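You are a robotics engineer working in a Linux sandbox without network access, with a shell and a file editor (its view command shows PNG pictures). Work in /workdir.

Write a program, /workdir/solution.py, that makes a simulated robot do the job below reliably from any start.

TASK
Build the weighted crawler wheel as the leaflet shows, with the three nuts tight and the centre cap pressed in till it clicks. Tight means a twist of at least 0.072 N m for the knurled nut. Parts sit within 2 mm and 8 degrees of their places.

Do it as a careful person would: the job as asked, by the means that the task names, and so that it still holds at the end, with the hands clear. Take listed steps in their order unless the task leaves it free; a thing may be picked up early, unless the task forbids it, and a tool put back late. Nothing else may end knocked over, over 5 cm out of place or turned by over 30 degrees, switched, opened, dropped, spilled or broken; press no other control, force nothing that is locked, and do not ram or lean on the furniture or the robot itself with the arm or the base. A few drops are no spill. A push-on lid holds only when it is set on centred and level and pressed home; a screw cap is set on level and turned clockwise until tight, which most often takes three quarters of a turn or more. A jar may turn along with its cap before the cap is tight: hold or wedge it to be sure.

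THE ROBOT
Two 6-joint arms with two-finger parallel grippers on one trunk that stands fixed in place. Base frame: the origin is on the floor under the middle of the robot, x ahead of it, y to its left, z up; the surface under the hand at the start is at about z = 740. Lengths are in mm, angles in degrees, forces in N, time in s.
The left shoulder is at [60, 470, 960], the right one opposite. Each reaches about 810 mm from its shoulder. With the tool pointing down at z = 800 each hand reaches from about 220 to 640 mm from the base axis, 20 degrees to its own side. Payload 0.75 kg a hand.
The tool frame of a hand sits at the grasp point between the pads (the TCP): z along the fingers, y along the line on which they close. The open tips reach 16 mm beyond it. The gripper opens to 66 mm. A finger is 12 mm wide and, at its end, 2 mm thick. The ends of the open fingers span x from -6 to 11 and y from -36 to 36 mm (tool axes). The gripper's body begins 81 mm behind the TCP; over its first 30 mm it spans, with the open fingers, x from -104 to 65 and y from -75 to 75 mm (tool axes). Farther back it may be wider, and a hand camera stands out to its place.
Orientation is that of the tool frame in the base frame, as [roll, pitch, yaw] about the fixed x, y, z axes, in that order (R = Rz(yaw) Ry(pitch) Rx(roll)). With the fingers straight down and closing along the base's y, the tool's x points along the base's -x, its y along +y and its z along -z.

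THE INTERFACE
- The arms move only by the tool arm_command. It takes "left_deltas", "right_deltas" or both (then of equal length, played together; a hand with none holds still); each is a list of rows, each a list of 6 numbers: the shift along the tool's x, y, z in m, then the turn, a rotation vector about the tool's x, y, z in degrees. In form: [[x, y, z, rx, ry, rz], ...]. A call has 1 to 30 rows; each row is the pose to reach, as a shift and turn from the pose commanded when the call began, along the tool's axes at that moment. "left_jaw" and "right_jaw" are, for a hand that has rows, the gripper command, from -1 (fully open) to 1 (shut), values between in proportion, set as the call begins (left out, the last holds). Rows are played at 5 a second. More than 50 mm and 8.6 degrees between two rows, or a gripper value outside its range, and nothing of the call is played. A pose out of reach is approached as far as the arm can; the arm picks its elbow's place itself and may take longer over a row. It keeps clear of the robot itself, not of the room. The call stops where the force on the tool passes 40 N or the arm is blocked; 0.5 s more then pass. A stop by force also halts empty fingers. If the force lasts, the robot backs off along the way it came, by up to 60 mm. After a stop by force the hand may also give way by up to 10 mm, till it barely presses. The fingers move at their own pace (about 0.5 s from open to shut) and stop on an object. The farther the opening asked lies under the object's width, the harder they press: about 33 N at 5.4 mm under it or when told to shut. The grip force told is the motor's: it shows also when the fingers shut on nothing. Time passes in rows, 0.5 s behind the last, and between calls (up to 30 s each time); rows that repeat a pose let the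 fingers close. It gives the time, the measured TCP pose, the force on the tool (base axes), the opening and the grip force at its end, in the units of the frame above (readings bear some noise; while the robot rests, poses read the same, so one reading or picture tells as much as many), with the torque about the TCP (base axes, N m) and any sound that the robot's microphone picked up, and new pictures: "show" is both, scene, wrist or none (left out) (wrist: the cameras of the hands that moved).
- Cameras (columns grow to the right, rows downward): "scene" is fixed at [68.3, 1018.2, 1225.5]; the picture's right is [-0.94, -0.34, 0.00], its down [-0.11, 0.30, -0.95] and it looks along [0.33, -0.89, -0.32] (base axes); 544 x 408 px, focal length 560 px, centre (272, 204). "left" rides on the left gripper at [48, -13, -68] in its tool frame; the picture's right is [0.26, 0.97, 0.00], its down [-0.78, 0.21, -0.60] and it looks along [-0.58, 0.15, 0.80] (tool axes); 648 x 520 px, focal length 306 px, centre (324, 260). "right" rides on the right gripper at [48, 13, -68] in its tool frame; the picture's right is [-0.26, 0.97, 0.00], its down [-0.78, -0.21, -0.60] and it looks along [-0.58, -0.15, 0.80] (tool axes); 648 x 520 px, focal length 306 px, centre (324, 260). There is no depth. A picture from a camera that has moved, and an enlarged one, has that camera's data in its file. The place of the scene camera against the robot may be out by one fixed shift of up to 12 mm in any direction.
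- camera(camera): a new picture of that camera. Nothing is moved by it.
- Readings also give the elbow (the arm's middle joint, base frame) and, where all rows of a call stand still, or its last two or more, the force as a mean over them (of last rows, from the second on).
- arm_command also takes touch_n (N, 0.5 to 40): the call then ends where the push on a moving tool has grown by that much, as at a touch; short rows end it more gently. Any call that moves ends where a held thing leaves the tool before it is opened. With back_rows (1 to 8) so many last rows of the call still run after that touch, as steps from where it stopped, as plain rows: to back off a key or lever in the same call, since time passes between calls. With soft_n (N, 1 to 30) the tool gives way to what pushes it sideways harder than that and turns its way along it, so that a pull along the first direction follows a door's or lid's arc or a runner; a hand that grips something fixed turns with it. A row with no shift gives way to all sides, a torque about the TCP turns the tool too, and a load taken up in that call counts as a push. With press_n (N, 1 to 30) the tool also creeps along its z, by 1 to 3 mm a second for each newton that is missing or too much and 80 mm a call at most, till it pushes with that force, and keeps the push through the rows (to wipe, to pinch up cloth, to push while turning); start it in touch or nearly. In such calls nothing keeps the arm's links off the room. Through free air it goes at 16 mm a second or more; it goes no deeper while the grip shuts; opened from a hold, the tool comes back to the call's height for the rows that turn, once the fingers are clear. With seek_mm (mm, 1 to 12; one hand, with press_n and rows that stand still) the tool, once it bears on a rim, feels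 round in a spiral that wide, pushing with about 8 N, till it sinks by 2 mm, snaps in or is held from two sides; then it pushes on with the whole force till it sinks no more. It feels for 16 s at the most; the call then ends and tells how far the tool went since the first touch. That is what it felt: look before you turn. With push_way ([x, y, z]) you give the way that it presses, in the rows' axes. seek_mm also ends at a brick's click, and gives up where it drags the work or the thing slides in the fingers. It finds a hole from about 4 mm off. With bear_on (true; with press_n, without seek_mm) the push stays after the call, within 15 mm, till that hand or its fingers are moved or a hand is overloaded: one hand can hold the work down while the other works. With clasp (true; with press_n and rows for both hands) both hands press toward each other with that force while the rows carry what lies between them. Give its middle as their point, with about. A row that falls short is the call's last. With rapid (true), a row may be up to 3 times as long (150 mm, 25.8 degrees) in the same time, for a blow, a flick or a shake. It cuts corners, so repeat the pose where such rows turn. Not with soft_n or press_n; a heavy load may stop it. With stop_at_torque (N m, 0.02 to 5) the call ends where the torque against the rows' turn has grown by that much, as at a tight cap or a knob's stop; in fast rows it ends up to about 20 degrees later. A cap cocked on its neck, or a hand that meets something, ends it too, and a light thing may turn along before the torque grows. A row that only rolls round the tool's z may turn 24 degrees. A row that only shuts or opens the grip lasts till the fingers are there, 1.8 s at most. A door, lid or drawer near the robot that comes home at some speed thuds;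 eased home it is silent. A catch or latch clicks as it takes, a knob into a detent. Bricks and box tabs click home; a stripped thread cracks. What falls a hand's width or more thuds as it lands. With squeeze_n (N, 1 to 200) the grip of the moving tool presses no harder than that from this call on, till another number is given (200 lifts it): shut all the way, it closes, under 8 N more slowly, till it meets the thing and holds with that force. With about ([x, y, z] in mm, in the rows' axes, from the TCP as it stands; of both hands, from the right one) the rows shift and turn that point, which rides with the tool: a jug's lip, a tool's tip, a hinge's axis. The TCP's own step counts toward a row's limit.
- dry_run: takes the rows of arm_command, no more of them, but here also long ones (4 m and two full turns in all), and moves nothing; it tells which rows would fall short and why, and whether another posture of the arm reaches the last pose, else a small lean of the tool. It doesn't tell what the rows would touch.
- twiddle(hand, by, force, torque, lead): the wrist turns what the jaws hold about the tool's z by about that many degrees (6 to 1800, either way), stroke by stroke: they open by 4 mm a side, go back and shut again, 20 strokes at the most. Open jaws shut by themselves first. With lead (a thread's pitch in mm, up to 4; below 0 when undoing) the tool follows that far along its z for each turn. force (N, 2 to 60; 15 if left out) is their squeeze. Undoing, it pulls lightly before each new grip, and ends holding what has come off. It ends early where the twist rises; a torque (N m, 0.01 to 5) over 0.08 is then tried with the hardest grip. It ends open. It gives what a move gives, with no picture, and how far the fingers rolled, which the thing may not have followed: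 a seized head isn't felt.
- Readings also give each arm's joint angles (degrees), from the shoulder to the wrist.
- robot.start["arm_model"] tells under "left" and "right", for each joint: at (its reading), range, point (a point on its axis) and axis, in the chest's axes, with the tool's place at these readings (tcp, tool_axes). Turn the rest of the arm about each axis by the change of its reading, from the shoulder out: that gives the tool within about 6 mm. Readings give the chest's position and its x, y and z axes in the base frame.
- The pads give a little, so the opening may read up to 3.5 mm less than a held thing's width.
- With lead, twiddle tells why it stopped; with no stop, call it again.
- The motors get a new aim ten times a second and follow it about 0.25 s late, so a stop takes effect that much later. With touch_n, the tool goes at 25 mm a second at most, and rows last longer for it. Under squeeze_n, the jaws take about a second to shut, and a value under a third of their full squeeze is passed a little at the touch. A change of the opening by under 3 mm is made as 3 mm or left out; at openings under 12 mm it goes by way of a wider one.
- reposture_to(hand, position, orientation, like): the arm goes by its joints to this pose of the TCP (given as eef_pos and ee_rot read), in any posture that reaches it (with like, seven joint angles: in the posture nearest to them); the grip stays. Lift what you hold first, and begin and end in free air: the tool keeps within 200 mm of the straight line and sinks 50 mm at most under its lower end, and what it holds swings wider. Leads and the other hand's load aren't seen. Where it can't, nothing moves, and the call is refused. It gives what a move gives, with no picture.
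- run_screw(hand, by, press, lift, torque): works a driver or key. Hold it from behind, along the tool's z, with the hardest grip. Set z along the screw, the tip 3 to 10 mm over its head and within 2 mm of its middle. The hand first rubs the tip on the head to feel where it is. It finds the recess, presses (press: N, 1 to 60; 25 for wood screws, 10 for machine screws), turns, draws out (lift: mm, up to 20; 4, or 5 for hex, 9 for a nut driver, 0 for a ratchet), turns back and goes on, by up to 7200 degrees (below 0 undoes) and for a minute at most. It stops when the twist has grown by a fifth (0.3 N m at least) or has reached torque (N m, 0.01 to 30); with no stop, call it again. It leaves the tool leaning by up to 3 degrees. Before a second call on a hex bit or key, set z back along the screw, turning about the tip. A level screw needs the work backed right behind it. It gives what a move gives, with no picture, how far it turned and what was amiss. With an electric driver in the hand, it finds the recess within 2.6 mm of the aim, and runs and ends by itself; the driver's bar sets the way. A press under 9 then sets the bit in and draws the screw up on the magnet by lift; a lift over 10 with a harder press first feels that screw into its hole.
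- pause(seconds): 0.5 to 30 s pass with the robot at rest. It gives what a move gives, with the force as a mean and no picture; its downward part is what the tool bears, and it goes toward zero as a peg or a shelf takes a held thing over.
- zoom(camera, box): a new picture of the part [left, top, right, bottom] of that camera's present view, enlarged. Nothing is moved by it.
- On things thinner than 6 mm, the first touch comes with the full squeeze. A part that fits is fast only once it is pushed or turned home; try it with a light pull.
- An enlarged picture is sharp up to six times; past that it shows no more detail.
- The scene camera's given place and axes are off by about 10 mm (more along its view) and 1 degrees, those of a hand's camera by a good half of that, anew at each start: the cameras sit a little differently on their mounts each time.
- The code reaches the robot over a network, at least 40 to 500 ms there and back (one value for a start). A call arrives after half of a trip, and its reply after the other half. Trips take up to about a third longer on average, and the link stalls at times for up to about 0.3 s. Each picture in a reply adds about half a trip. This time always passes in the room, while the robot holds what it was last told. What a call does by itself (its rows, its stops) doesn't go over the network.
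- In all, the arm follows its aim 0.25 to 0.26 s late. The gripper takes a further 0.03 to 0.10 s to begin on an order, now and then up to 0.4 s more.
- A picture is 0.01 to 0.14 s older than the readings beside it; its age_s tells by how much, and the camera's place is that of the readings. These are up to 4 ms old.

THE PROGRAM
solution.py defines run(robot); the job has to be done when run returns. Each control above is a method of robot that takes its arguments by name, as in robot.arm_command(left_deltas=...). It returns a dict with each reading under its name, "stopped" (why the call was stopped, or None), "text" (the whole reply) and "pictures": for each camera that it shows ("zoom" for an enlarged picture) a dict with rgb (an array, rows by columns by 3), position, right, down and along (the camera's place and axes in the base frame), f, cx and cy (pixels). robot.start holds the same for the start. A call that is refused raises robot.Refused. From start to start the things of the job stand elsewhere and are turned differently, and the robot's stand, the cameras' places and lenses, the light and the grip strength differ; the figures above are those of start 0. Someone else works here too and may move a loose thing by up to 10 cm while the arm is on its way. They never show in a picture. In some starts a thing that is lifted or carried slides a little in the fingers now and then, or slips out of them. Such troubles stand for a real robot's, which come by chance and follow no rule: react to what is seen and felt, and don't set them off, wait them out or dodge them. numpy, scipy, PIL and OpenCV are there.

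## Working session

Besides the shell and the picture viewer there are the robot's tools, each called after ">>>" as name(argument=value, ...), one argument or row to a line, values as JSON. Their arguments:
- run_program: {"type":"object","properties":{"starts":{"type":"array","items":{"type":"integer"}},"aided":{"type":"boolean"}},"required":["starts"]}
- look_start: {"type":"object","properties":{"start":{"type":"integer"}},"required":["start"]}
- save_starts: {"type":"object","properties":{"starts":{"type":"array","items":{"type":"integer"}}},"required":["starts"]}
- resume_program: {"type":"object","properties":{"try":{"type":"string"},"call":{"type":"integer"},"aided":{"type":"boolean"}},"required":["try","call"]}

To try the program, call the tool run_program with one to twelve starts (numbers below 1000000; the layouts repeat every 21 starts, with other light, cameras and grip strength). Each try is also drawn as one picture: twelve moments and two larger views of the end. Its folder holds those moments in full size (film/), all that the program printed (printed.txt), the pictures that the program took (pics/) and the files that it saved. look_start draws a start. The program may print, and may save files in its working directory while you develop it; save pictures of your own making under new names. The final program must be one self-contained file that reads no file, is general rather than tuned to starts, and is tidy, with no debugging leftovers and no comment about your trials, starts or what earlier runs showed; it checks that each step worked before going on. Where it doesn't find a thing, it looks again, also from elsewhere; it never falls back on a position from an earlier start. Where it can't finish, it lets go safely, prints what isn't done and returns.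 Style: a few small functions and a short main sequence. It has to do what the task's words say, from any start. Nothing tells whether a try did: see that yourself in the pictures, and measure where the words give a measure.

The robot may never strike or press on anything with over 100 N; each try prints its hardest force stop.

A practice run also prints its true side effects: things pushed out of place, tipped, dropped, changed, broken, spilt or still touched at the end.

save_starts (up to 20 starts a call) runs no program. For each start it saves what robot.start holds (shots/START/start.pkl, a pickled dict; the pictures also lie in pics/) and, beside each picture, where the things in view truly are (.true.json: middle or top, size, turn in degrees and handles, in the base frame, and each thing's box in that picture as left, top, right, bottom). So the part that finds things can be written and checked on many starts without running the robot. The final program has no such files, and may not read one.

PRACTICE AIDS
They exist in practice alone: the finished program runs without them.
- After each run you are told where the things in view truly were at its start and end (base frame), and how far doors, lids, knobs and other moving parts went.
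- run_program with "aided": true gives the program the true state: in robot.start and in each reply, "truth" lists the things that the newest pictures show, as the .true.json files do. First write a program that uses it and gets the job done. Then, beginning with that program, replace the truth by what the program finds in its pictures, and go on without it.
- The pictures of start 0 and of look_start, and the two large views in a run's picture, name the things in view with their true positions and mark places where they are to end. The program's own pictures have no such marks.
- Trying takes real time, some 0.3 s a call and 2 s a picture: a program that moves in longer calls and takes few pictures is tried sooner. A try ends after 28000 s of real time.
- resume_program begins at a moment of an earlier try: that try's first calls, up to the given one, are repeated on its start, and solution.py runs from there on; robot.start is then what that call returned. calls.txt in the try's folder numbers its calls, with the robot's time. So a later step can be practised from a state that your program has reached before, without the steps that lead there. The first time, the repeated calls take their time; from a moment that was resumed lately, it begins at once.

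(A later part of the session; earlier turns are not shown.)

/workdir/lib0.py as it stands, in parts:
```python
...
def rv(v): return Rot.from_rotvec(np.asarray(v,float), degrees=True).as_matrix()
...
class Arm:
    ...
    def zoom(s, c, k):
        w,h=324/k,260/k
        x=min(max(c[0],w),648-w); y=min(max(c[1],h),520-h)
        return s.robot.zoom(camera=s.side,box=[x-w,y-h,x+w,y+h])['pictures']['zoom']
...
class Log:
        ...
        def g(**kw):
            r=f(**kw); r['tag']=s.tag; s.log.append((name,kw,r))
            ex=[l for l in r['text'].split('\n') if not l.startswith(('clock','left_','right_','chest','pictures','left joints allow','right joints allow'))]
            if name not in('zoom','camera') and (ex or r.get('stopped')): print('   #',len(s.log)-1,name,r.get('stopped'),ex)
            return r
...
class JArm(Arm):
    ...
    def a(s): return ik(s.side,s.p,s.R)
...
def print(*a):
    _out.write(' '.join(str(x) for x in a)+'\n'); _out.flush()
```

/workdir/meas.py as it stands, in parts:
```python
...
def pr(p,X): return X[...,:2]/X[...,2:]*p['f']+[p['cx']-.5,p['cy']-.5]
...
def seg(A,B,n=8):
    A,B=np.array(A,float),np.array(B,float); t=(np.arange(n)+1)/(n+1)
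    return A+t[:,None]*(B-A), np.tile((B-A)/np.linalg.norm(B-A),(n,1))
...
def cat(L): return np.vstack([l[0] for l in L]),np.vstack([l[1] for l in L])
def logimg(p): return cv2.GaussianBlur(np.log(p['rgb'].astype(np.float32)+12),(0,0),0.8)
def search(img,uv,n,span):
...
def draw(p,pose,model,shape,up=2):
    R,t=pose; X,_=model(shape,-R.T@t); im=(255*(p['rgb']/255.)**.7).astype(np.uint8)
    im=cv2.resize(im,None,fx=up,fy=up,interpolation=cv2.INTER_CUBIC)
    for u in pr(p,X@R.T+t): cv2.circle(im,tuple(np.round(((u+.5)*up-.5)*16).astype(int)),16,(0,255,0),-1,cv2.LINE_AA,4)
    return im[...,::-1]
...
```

View /workdir/v/a.png

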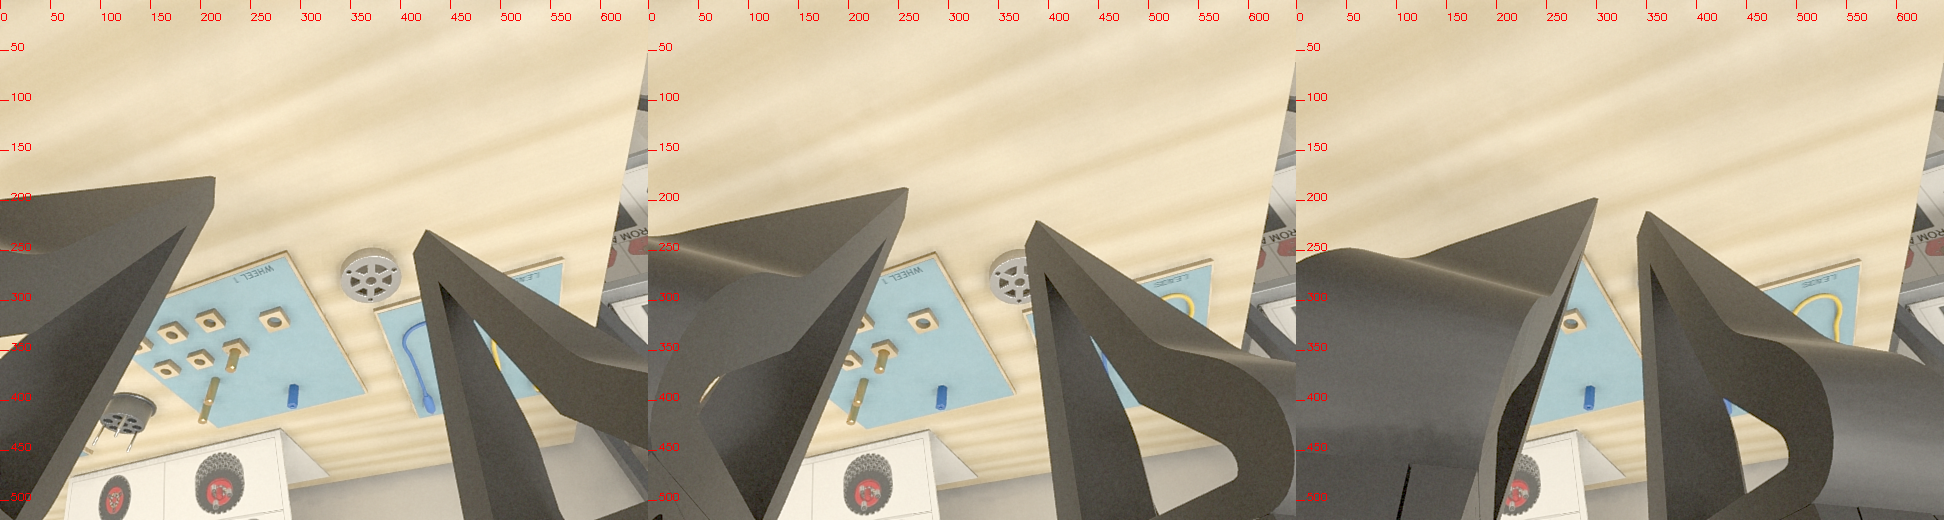

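```bash
cd /workdir; cat > f1.py <<'E'
from meas import *
import glob
exec(open('lib0.py').read().split('class Arm')[0])
MR={'left':rv([-31.16,-24.,72.41]),'right':rv([-25.7,-33.39,100.78])}; MT={'left':np.array([47.5,-12.6,-67.4]),'right':np.array([47.5,12.6,-67.4])}
G=[]
for d in sorted(glob.glob('runs/010*')):
    log=pickle.load(open(d+'/log.pkl','rb')); g={'left':[],'right':[]}
    for i,(n,kw,r) in enumerate(log):
        if n=='camera' and r['pictures'][kw['camera']]['phase']=='finger':
            s=kw['camera']; p=r['pictures'][s]; p['open']=log[i-1][2][s+'_opening']; g[s].append(p)
            z=log[i+1][2]['pictures']['zoom']; z['open']=p['open']; g[s].append(z)
    G+=[(d[-2:],s,g[s]) for s in g]; del log
pickle.dump(G,open('fingerpics.pkl','wb'))
# hand-picked points, start 21 left
P=G[0][2]; 
def ray(p,u): return MR['left']@np.array([(u[0]+.5-p['cx'])/p['f'],(u[1]+.5-p['cy'])/p['f'],1])
c=MT['left']+[1.3,.4,-.4]
def tri(obs):
    def res(x):
        o=[]
        for k,s,u in obs:
            X=np.array([x[0],s*(P[k]['open']/2+x[1]),x[2]]); o+=list(pr(P[k],(X-c)@MR['left'])-u)
        return o
    r=least_squares(res,[0,0,15]); return r.x,np.abs(r.fun).max()
print('front',tri([(0,-1,(215,177)),(0,1,(426,230)),(2,-1,(260,188)),(2,1,(388,221)),(4,-1,(302,198)),(4,1,(351,211))]))
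print('back',tri([(0,-1,(214,208)),(0,1,(413,253)),(2,-1,(257,217)),(2,1,(377,245)),(4,1,(341,236))]))
print('window',tri([(0,-1,(185,226)),(0,1,(439,282)),(2,-1,(238,238)),(2,1,(396,272)),(4,1,(353,262))]))
print('knee',tri([(2,-1,(165,277)),(4,-1,(255,296)),(2,1,(507,345)),(4,1,(440,332)),(0,1,(580,358))]))
def onplane(k,s,u,y):
    r=ray(P[k],u); return c+r*(s*(P[k]['open']/2+y)-c[1])/r[1]
print('inner back far',onplane(0,1,(462,519),0),onplane(0,-1,(32,519),0),onplane(0,1,(437,380),0))
E
python3 f1.py
```

```text
front (array([ 6.98,  0.9 , 19.37]), np.float64(1.4632887270695392))
back (array([-2.97,  0.64, 19.21]), np.float64(1.4267908594801497))
window (array([0.17, 2.9 , 1.33]), np.float64(3.2760980837846887))
knee (array([ 18.19,   6.19, -37.06]), np.float64(3.9066489757393867))
inner back far [-17.41  33.05 -50.23] [ -3.18 -33.05 -57.38] [-11.38  33.05 -24.41]
```

```bash
cd /workdir; cat > f2.py <<'E'
from meas import *
G=pickle.load(open('fingerpics.pkl','rb'))
MR={'left':rv([-31.16,-24.,72.41]),'right':rv([-25.7,-33.39,100.78])}; MT={'left':np.array([47.5,-12.6,-67.4]),'right':np.array([47.5,12.6,-67.4])}
S=np.array([7,0.5,18, -3,0.5,18, 7,2,18,   14,14,-20,  -10,0.5,-20, 14,0.5,-20.])
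def model(S,op,eye):
    T2,T3,T1,B1,B3,B2=S.reshape(6,3); L=[]
    for s in(-1,1):
        m=lambda P:np.array([P[0],s*(op/2+P[1]),P[2]])
        L.append(seg(m(T1),m(B1),20))
        if s*eye[1]<op/2-3: L+=[seg(m(T2),m(T3),8),seg(m(T3),m(B3),20)]
        elif s*eye[1]>op/2+2: L+=[seg(m(T2),m(B2),20)]
    return cat(L)
def allres(S,m,side,pics,obs):
    R=rv(m[3:])@MR[side]; c=MT[side]+m[:3]; o=[]
    for p,(eye,q,n,w) in zip(pics,obs):
        X,_=model(S,p['open'],eye); o.append(w*((pr(p,(X-c)@R)-q)*n).sum(1))
    return np.concatenate(o)
def observe(S,m,side,pics,span):
    R=rv(m[3:])@MR[side]; c=MT[side]+m[:3]; obs=[]
    for p in pics:
        if 'img' not in p: p['img']=logimg(p)
        X,T=model(S,p['open'],c); uv=pr(p,(X-c)@R); d=pr(p,(X+.01*T-c)@R)-uv; n=np.c_[d[:,1],-d[:,0]]/np.linalg.norm(d,axis=1)[:,None]
        o,g=search(p['img'],uv,n,span); ins=(uv>3).all(1)&(uv<[644,516]).all(1)
        obs.append((c,uv+o[:,None]*n,n,np.clip(g/.3,0,1)*ins))
    return obs
ms=np.zeros((len(G),6)); 
free=[0,1,2,3,4,5,7,9,10,12,13,15,16]
def setS(x): 
    s=S.copy(); s[free]+=x; s[6]=s[0]; s[8]=s[2]; return s
for span,shape in[(40,0),(30,0),(25,1),(15,1),(8,1),(5,1),(3,1),(2,1)]:
    use=[g[2][::2] if span>10 else g[2] for g in G]
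    obs=[observe(S,m,g[1],u,span) for m,g,u in zip(ms,G,use)]
    for k in range(2):
        for i,g in enumerate(G):
            ms[i]=least_squares(lambda m:np.r_[allres(S,m,g[1],use[i],obs[i]),m*[.01,.01,.01,.5,.5,.5]],ms[i],loss='cauchy',f_scale=span/4,max_nfev=10).x
        if not shape: break
        # gauss-newton over everything
        def full(x):
            s=setS(x[:len(free)]); M=ms+x[len(free):].reshape(-1,6)
            return [allres(s,M[i],g[1],use[i],obs[i]) for i,g in enumerate(G)]
        nf=len(free); r0=full(np.zeros(nf+ms.size)); J=np.zeros((sum(map(len,r0)),nf+ms.size)); off=np.cumsum([0]+[len(r) for r in r0]); r=np.concatenate(r0)
        for j in range(nf): x=np.zeros(nf+ms.size); x[j]=1e-3; J[:,j]=(np.concatenate(full(x))-r)/1e-3
        for j in range(6):
            x=np.zeros(nf+ms.size); x[nf+j::6]=1e-3; dr=(np.concatenate(full(x))-r)/1e-3
            for i in range(len(G)): J[off[i]:off[i+1],nf+6*i+j]=dr[off[i]:off[i+1]]
        w=1/(1+(r/(span/4))**2); pri=np.r_[np.full(nf,.01),np.tile([.1,.1,.1,1,1,1],len(G))]**2
        x=-np.linalg.solve(J.T@(J*w[:,None])+np.diag(pri),J.T@(w*r)+pri*np.r_[np.zeros(nf),ms.ravel()])
        S=setS(x[:nf]); ms+=x[nf:].reshape(-1,6)
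    print(span,S.reshape(6,3).ravel())
for i,g in enumerate(G): print(g[0],g[1][0],ms[i],'%.2f'%np.median(np.abs(allres(S,ms[i],g[1],use[i],obs[i]))))
pickle.dump((S,ms),open('fingerfit.pkl','wb'))
ims=[]
for i,k in[(0,1),(0,5),(9,3),(9,5)]:
    g=G[i]; p=g[2][k]; R=rv(ms[i][3:])@MR[g[1]]; c=MT[g[1]]+ms[i][:3]
    ims.append(draw(p,(R.T,-R.T@c),lambda s,e:model(S,p['open'],e),0,1))
cv2.imwrite('v/a.png',np.vstack([np.hstack(ims[:2]),np.hstack(ims[2:])]))
E
time python3 f2.py
```

```text
40 [  7.    0.5  18.   -3.    0.5  18.    7.    2.   18.   14.   14.  -20.  -10.    0.5 -20.   14.    0.5 -20. ]
30 [  7.    0.5  18.   -3.    0.5  18.    7.    2.   18.   14.   14.  -20.  -10.    0.5 -20.   14.    0.5 -20. ]
25 [  8.62   0.05  18.1   -1.2    0.04  18.1    8.62   1.62  18.1   16.56  17.46 -20.   -13.58   3.29 -20.    12.83   1.75 -20.  ]
15 [  8.61   0.    18.14  -1.17   0.    18.22   8.61   1.77  18.14  16.32  18.36 -20.   -14.93   3.76 -20.    -1.51   2.06 -20.  ]
8 [  8.7   -0.07  18.84  -1.12  -0.09  18.88   8.7    1.84  18.84  16.36  19.11 -20.   -15.16   3.81 -20.   -15.96   2.89 -20.  ]
5 [  8.67  -0.08  16.45  -1.15  -0.09  16.5    8.67   1.85  16.45  15.85  18.08 -20.   -14.34   3.58 -20.   -22.08   3.38 -20.  ]
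3 [  8.67  -0.09  16.19  -1.16  -0.09  16.28   8.67   1.87  16.19  15.82  17.97 -20.   -14.25   3.55 -20.   -22.09   3.62 -20.  ]
2 [  8.66  -0.08  16.19  -1.16  -0.09  16.25   8.66   1.87  16.19  15.82  17.95 -20.   -14.23   3.55 -20.   -20.31   3.65 -20.  ]
21 l [ 1.59  0.52 -0.9  -0.13  0.01 -0.42] 0.23
21 r [ 2.07  2.02  5.05 -0.31  0.16 -0.37] 0.34
22 l [ 7.58 -0.12 -9.48 -0.28 -0.05 -0.35] 0.11
22 r [ 2.26  0.69 -0.97  0.09 -0.54  0.18] 0.13
23 l [ 1.8  -3.48 -6.39 -0.12 -0.13 -0.21] 0.23
23 r [ 3.72 -3.58 -2.44  0.02 -0.28 -0.17] 0.28
24 l [ 4.16 -4.89 -7.    0.02  0.01 -0.01] 0.14
24 r [-1.12 -5.95  3.37  0.36 -0.17  0.01] 0.13
25 l [-2.    7.12 10.78 -0.14 -0.19  0.08] 0.17
25 r [-1.69  1.37  6.85 -0.03  0.22 -0.01] 0.16
26 l [-2.89  1.96 -0.72 -0.24  0.09 -0.07] 0.15
26 r [ 3.31 -0.08 -2.05 -0.1  -0.03  0.42] 0.23
27 l [-7.61  0.22  3.08 -0.36 -0.05 -0.05] 0.16
27 r [-3.35  1.03  3.07  0.36  0.33  0.45] 0.19
28 l [-1.56  0.86 -4.98 -0.35  0.36 -0.07] 0.13
28 r [-6.26  3.65  1.88 -0.06  0.25  0.  ] 0.16
real	0m8.746s
user	0m9.450s
sys	0m0.563s
```

View /workdir/v/a.png

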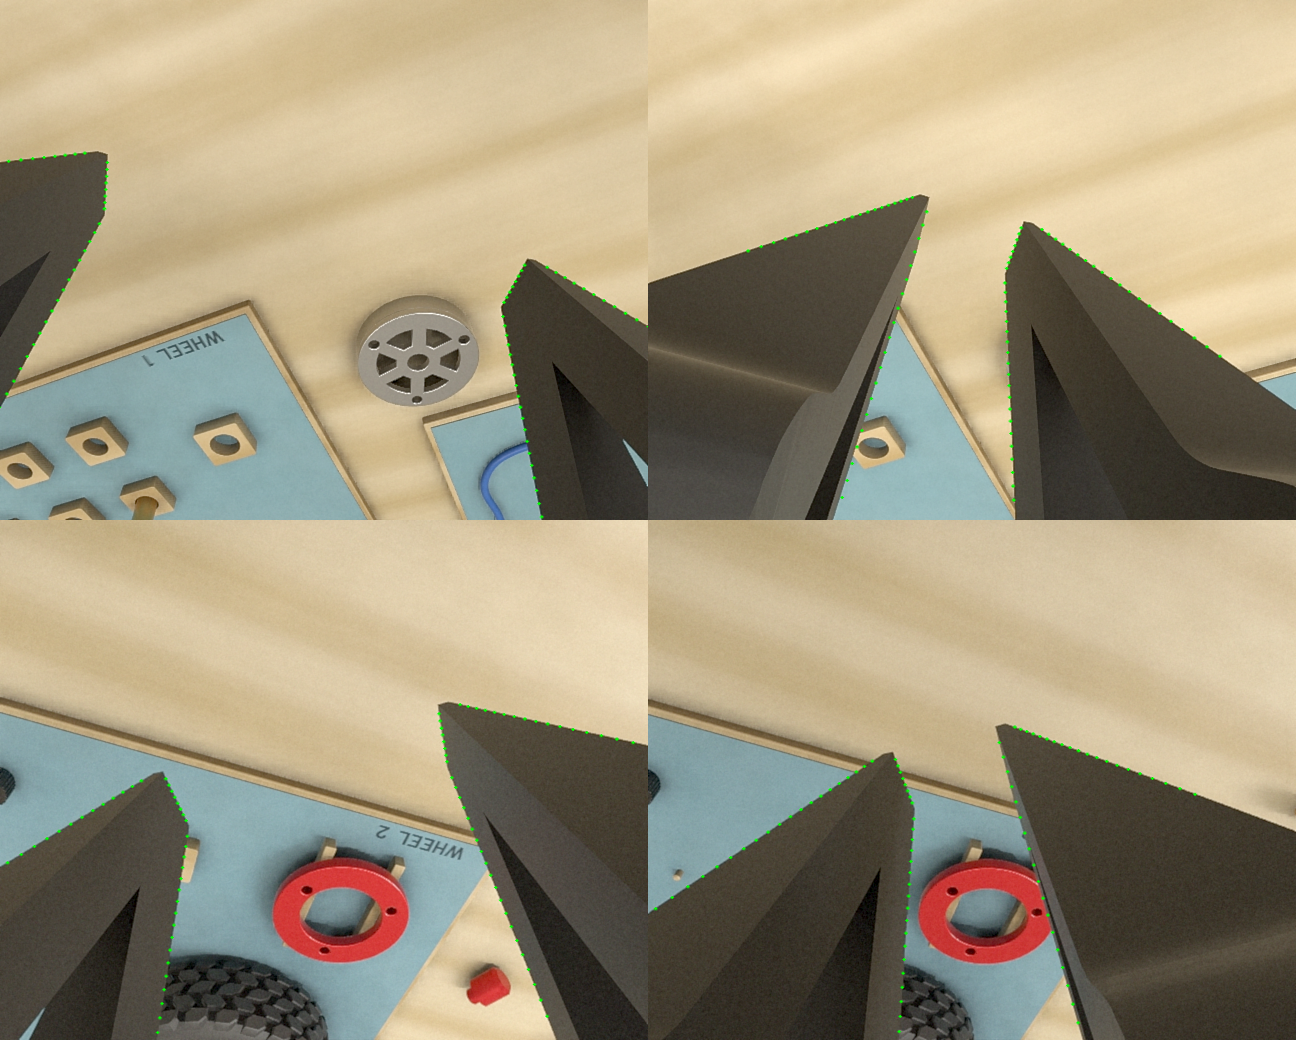

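```bash
cd /workdir
cat > s0.py <<'E'
from meas import *
import glob
S={}
for d in sorted(glob.glob('runs/010*')):
    log=pickle.load(open(d+'/log.pkl','rb'))
    S[d[-2:]]=[(kw['camera'],r['pictures'][kw['camera']],r['truth']) for n,kw,r in log if n=='camera' and r['pictures'][kw['camera']]['phase']=='survey']
pickle.dump(S,open('surveypics.pkl','wb'))
ims=[cv2.resize(p['rgb'][...,::-1],None,fx=.6,fy=.6,interpolation=cv2.INTER_AREA) for s,p,t in S['27']]
cv2.imwrite('v/a.png',np.vstack([np.hstack(ims[i:i+4]) for i in(0,4,8)]))
for t in S['27'][4][2]+S['27'][10][2]:
    if 'brass' not in t['name'] and 'nut' not in t['name']: print(t['name'],t.get('centre'),t.get('size'),t.get('yaw'),t.get('foot_top_z'))
E
python3 s0.py
```

```text
wheel barrel [519.0, -8.0, 765.0] [64.0, 64.0, 51.0] -86.0 [740.0, 791.0]
hex hub [579.0, 31.0, 753.0] [12.0, 14.0, 26.0] -19.0 [740.0, 766.0]
spoked face [553.0, 279.0, 754.0] [55.0, 55.0, 14.0] 158.0 [747.0, 761.0]
crawler tyre [574.0, -226.0, 768.0] [120.0, 120.0, 42.0] -90.0 [747.0, 789.0]
bead ring [460.0, -196.0, 757.0] [62.0, 62.0, 6.0] -90.0 [754.0, 760.0]
centre cap [608.0, -358.0, 755.0] [16.0, 16.0, 22.0] -49.0 [747.0, 763.0]
wheel weight board [535.0, 215.0, 747.0] [230.0, 240.0, 15.0] -91.0 [740.0, 755.0]
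wheel barrel [519.0, -8.0, 765.0] [64.0, 64.0, 51.0] -86.0 [740.0, 791.0]
hex hub [579.0, 31.0, 753.0] [12.0, 14.0, 26.0] -19.0 [740.0, 766.0]
spoked face [553.0, 279.0, 754.0] [55.0, 55.0, 14.0] 158.0 [747.0, 761.0]
crawler tyre [574.0, -226.0, 768.0] [120.0, 120.0, 42.0] -90.0 [747.0, 789.0]
bead ring [460.0, -196.0, 757.0] [62.0, 62.0, 6.0] -90.0 [754.0, 760.0]
centre cap [608.0, -358.0, 755.0] [16.0, 16.0, 22.0] -49.0 [747.0, 763.0]
wheel tyre board [528.0, -251.0, 747.0] [230.0, 240.0, 15.0] -90.0 [740.0, 755.0]
```

View /workdir/v/a.png

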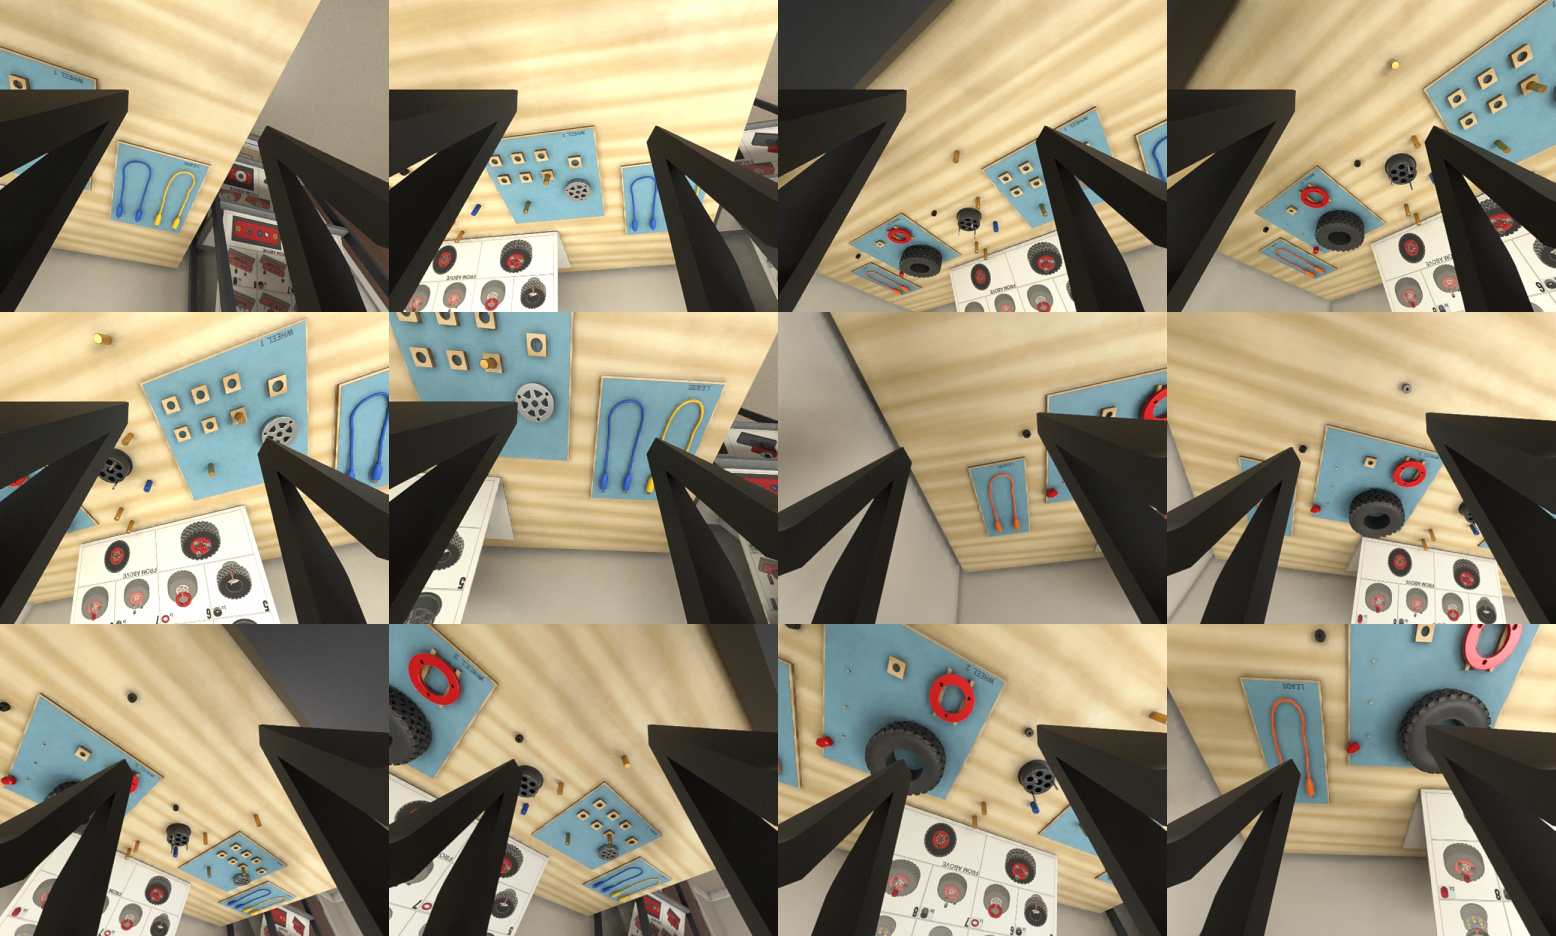

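```bash
cd /workdir && ls -la && cat lib0.py
```

```text
total 190328
drwxr-xr-x  7 agent agent     4096 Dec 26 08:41 .
drwxr-xr-x 22 root  root      4096 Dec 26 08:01 ..
-rw-r--r--  1 agent agent      639 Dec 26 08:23 an1.py
-rw-r--r--  1 agent agent      640 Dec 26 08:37 an2.py
-rw-r--r--  1 agent agent     2087 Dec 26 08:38 an3.py
-rw-r--r--  1 agent agent   376515 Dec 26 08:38 barrelobs.pkl
-rw-r--r--  1 agent agent      812 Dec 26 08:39 f0.py
-rw-r--r--  1 agent agent     1767 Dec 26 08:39 f1.py
-rw-r--r--  1 agent agent     3219 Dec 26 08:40 f2.py
-rw-r--r--  1 agent agent     1097 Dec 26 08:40 fingerfit.pkl
-rw-r--r--  1 agent agent 97083408 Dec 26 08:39 fingerpics.pkl
-rw-r--r--  1 agent agent      682 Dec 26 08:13 kin.py
-rw-r--r--  1 agent agent     4231 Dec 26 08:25 lib0.py
-rw-r--r--  1 agent agent     1383 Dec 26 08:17 m1.py
-rw-r--r--  1 agent agent      752 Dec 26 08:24 m2.py
-rw-r--r--  1 agent agent     1141 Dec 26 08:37 m3.py
-rw-r--r--  1 agent agent     5832 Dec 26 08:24 meas.py
-rw-r--r--  1 agent agent      432 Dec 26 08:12 mont.py
drwxr-xr-x  2 agent agent     4096 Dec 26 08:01 pics
drwxr-xr-x 18 agent agent     4096 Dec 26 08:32 runs
-rw-r--r--  1 agent agent      676 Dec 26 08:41 s0.py
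drwxr-xr-x 23 agent agent     4096 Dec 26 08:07 shots
-rw-r--r--  1 agent agent     7230 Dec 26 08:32 solution.py
drwxr-xr-x  3 agent agent     4096 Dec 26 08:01 start0
-rw-r--r--  1 agent agent 97308926 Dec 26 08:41 surveypics.pkl
-rw-r--r--  1 agent agent     2999 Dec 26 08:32 t1.py
-rw-r--r--  1 agent agent      682 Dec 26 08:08 tab.py
drwxr-xr-x  2 agent agent     4096 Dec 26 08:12 v
import numpy as np, cv2, pickle, time
from scipy.spatial.transform import Rotation as Rot
np.set_printoptions(precision=2, suppress=True, linewidth=160)
def rot(rpy): return Rot.from_euler('xyz', rpy, degrees=True).as_matrix()
def rv(v): return Rot.from_rotvec(np.asarray(v,float), degrees=True).as_matrix()
def down(yaw=0, tilt=0): return rv([0,0,yaw]) @ rot([180,0,180]) @ rv([0,tilt,0])
class Arm:
    def __init__(s, robot, side):
        s.robot=robot; s.side=side; s.take(robot.start)
    def take(s, r):
        s.r=r; s.p=np.array(r[s.side+'_eef_pos']); s.R=rot(r[s.side+'_ee_rot'])
        s.f=np.array(r[s.side+'_ft_force']); s.open=r[s.side+'_opening']; s.q=np.array(r[s.side+'_joint angles'])
        return r
    def cmd(s, rows, jaw=None, **kw):
        a={s.side+'_deltas':[list(map(float,x)) for x in rows]}
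        if jaw is not None: a[s.side+'_jaw']=float(jaw)
        return s.take(s.robot.arm_command(**a, **kw))
    def by(s, d=(0,0,0), w=(0,0,0), step=30, hold=1, **kw):
        d=s.R.T@np.array(d,float); w=s.R.T@np.array(w,float)
        n=int(max(1,np.ceil(np.linalg.norm(d)/step),np.ceil(np.linalg.norm(w)/7)))
        rows=[np.r_[d*k/n/1000,w*k/n] for k in range(1,n+1)]
        rows+= [rows[-1]]*min(hold,30-n)
        return s.cmd(rows, **kw)
    def to(s, p, R=None, **kw):
        w=(0,0,0) if R is None else Rot.from_matrix(R@s.R.T).as_rotvec(degrees=True)
        return s.by(np.array(p)-s.p, w, **kw)
    def pic(s):
        return s.robot.camera(camera=s.side)['pictures'][s.side]
    def zoom(s, c, k):
        w,h=324/k,260/k
        x=min(max(c[0],w),648-w); y=min(max(c[1],h),520-h)
        return s.robot.zoom(camera=s.side,box=[x-w,y-h,x+w,y+h])['pictures']['zoom']
def proj(pic,P):
    d=np.asarray(P,float)-pic['position']
    return np.stack([pic['cx']+pic['f']*(d@pic['right'])/(d@pic['along']),pic['cy']+pic['f']*(d@pic['down'])/(d@pic['along'])],-1)
def things(r,name): return [t for t in r['truth'] if t['name']==name]
class Log:
    def __init__(s, robot):
        s._r=robot; s.start=robot.start; s.Refused=robot.Refused; s.log=[('start',{},robot.start)]; s.tag=None
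    def __getattr__(s,name):
        f=getattr(s._r,name)
        def g(**kw):
            r=f(**kw); r['tag']=s.tag; s.log.append((name,kw,r))
            ex=[l for l in r['text'].split('\n') if not l.startswith(('clock','left_','right_','chest','pictures','left joints allow','right joints allow'))]
            if name not in('zoom','camera') and (ex or r.get('stopped')): print('   #',len(s.log)-1,name,r.get('stopped'),ex)
            return r
        return g
    def save(s): pickle.dump(s.log,open('log.pkl','wb'))
def radial(side,P,tilt=0,spin=0):
    sh=np.array([60,470 if side=='left' else -470])
    d=np.array(P[:2])-sh; az=np.degrees(np.arctan2(d[1],d[0]))
    return rv([0,0,az])@rv([0,-tilt,0])@rot([180,0,180])@rv([0,0,spin])
def Rz(a): return rv([0,0,a])
def Ry(a): return rv([0,a,0])
def shoulder(side): return np.array([60,470 if side=='left' else -470,960.])
def fk(side,a):
    B=Rz(a[0]); F=B@Ry(a[1]+a[2]); R=F@Rz(a[3])@Ry(a[4])@Rz(a[5])
    return shoulder(side)+B@Ry(a[1])@[59.55,0,300]+F@[0,0,300]+R@[0,0,199.7],R
def ik(side,p,R):
    w=p-199.7*R[:,2]-shoulder(side); a0=np.degrees(np.arctan2(w[1],w[0])); r=np.hypot(*w[:2]); D=np.hypot(r,w[2]); U=np.hypot(59.55,300)
    up=np.arctan2(r,w[2])-np.arccos((U*U+D*D-300**2)/(2*U*D)); fo=np.degrees(np.arctan2(r-U*np.sin(up),w[2]-U*np.cos(up)))
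    a1=np.degrees(up-np.arctan2(59.55,300))
    return np.r_[a0,a1,fo-a1,Rot.from_matrix((Rz(a0)@Ry(fo)).T@R).as_euler('ZYZ',degrees=True)]
class JArm(Arm):
    def home(s,p,R):
        s.take(s.robot.reposture_to(hand=s.side,position=list(map(float,p)),orientation=list(Rot.from_matrix(R).as_euler('xyz',degrees=True))))
        s.c=ik(s.side,np.array(p,float),R)
    def a(s): return ik(s.side,s.p,s.R)
    def go(s,seq,**kw):
        p0,R0=fk(s.side,s.c); rows=[]
        for a in seq:
            p,R=fk(s.side,a); rows.append(np.r_[R0.T@(p-p0)/1000,Rot.from_matrix(R0.T@R).as_rotvec(degrees=True)])
        s.c=np.array(seq[-1]); s.robot.tag=s.c.copy()
        return s.cmd(rows,**kw)
_out=open('dbg.txt','w')
def print(*a):
    _out.write(' '.join(str(x) for x in a)+'\n'); _out.flush()
```

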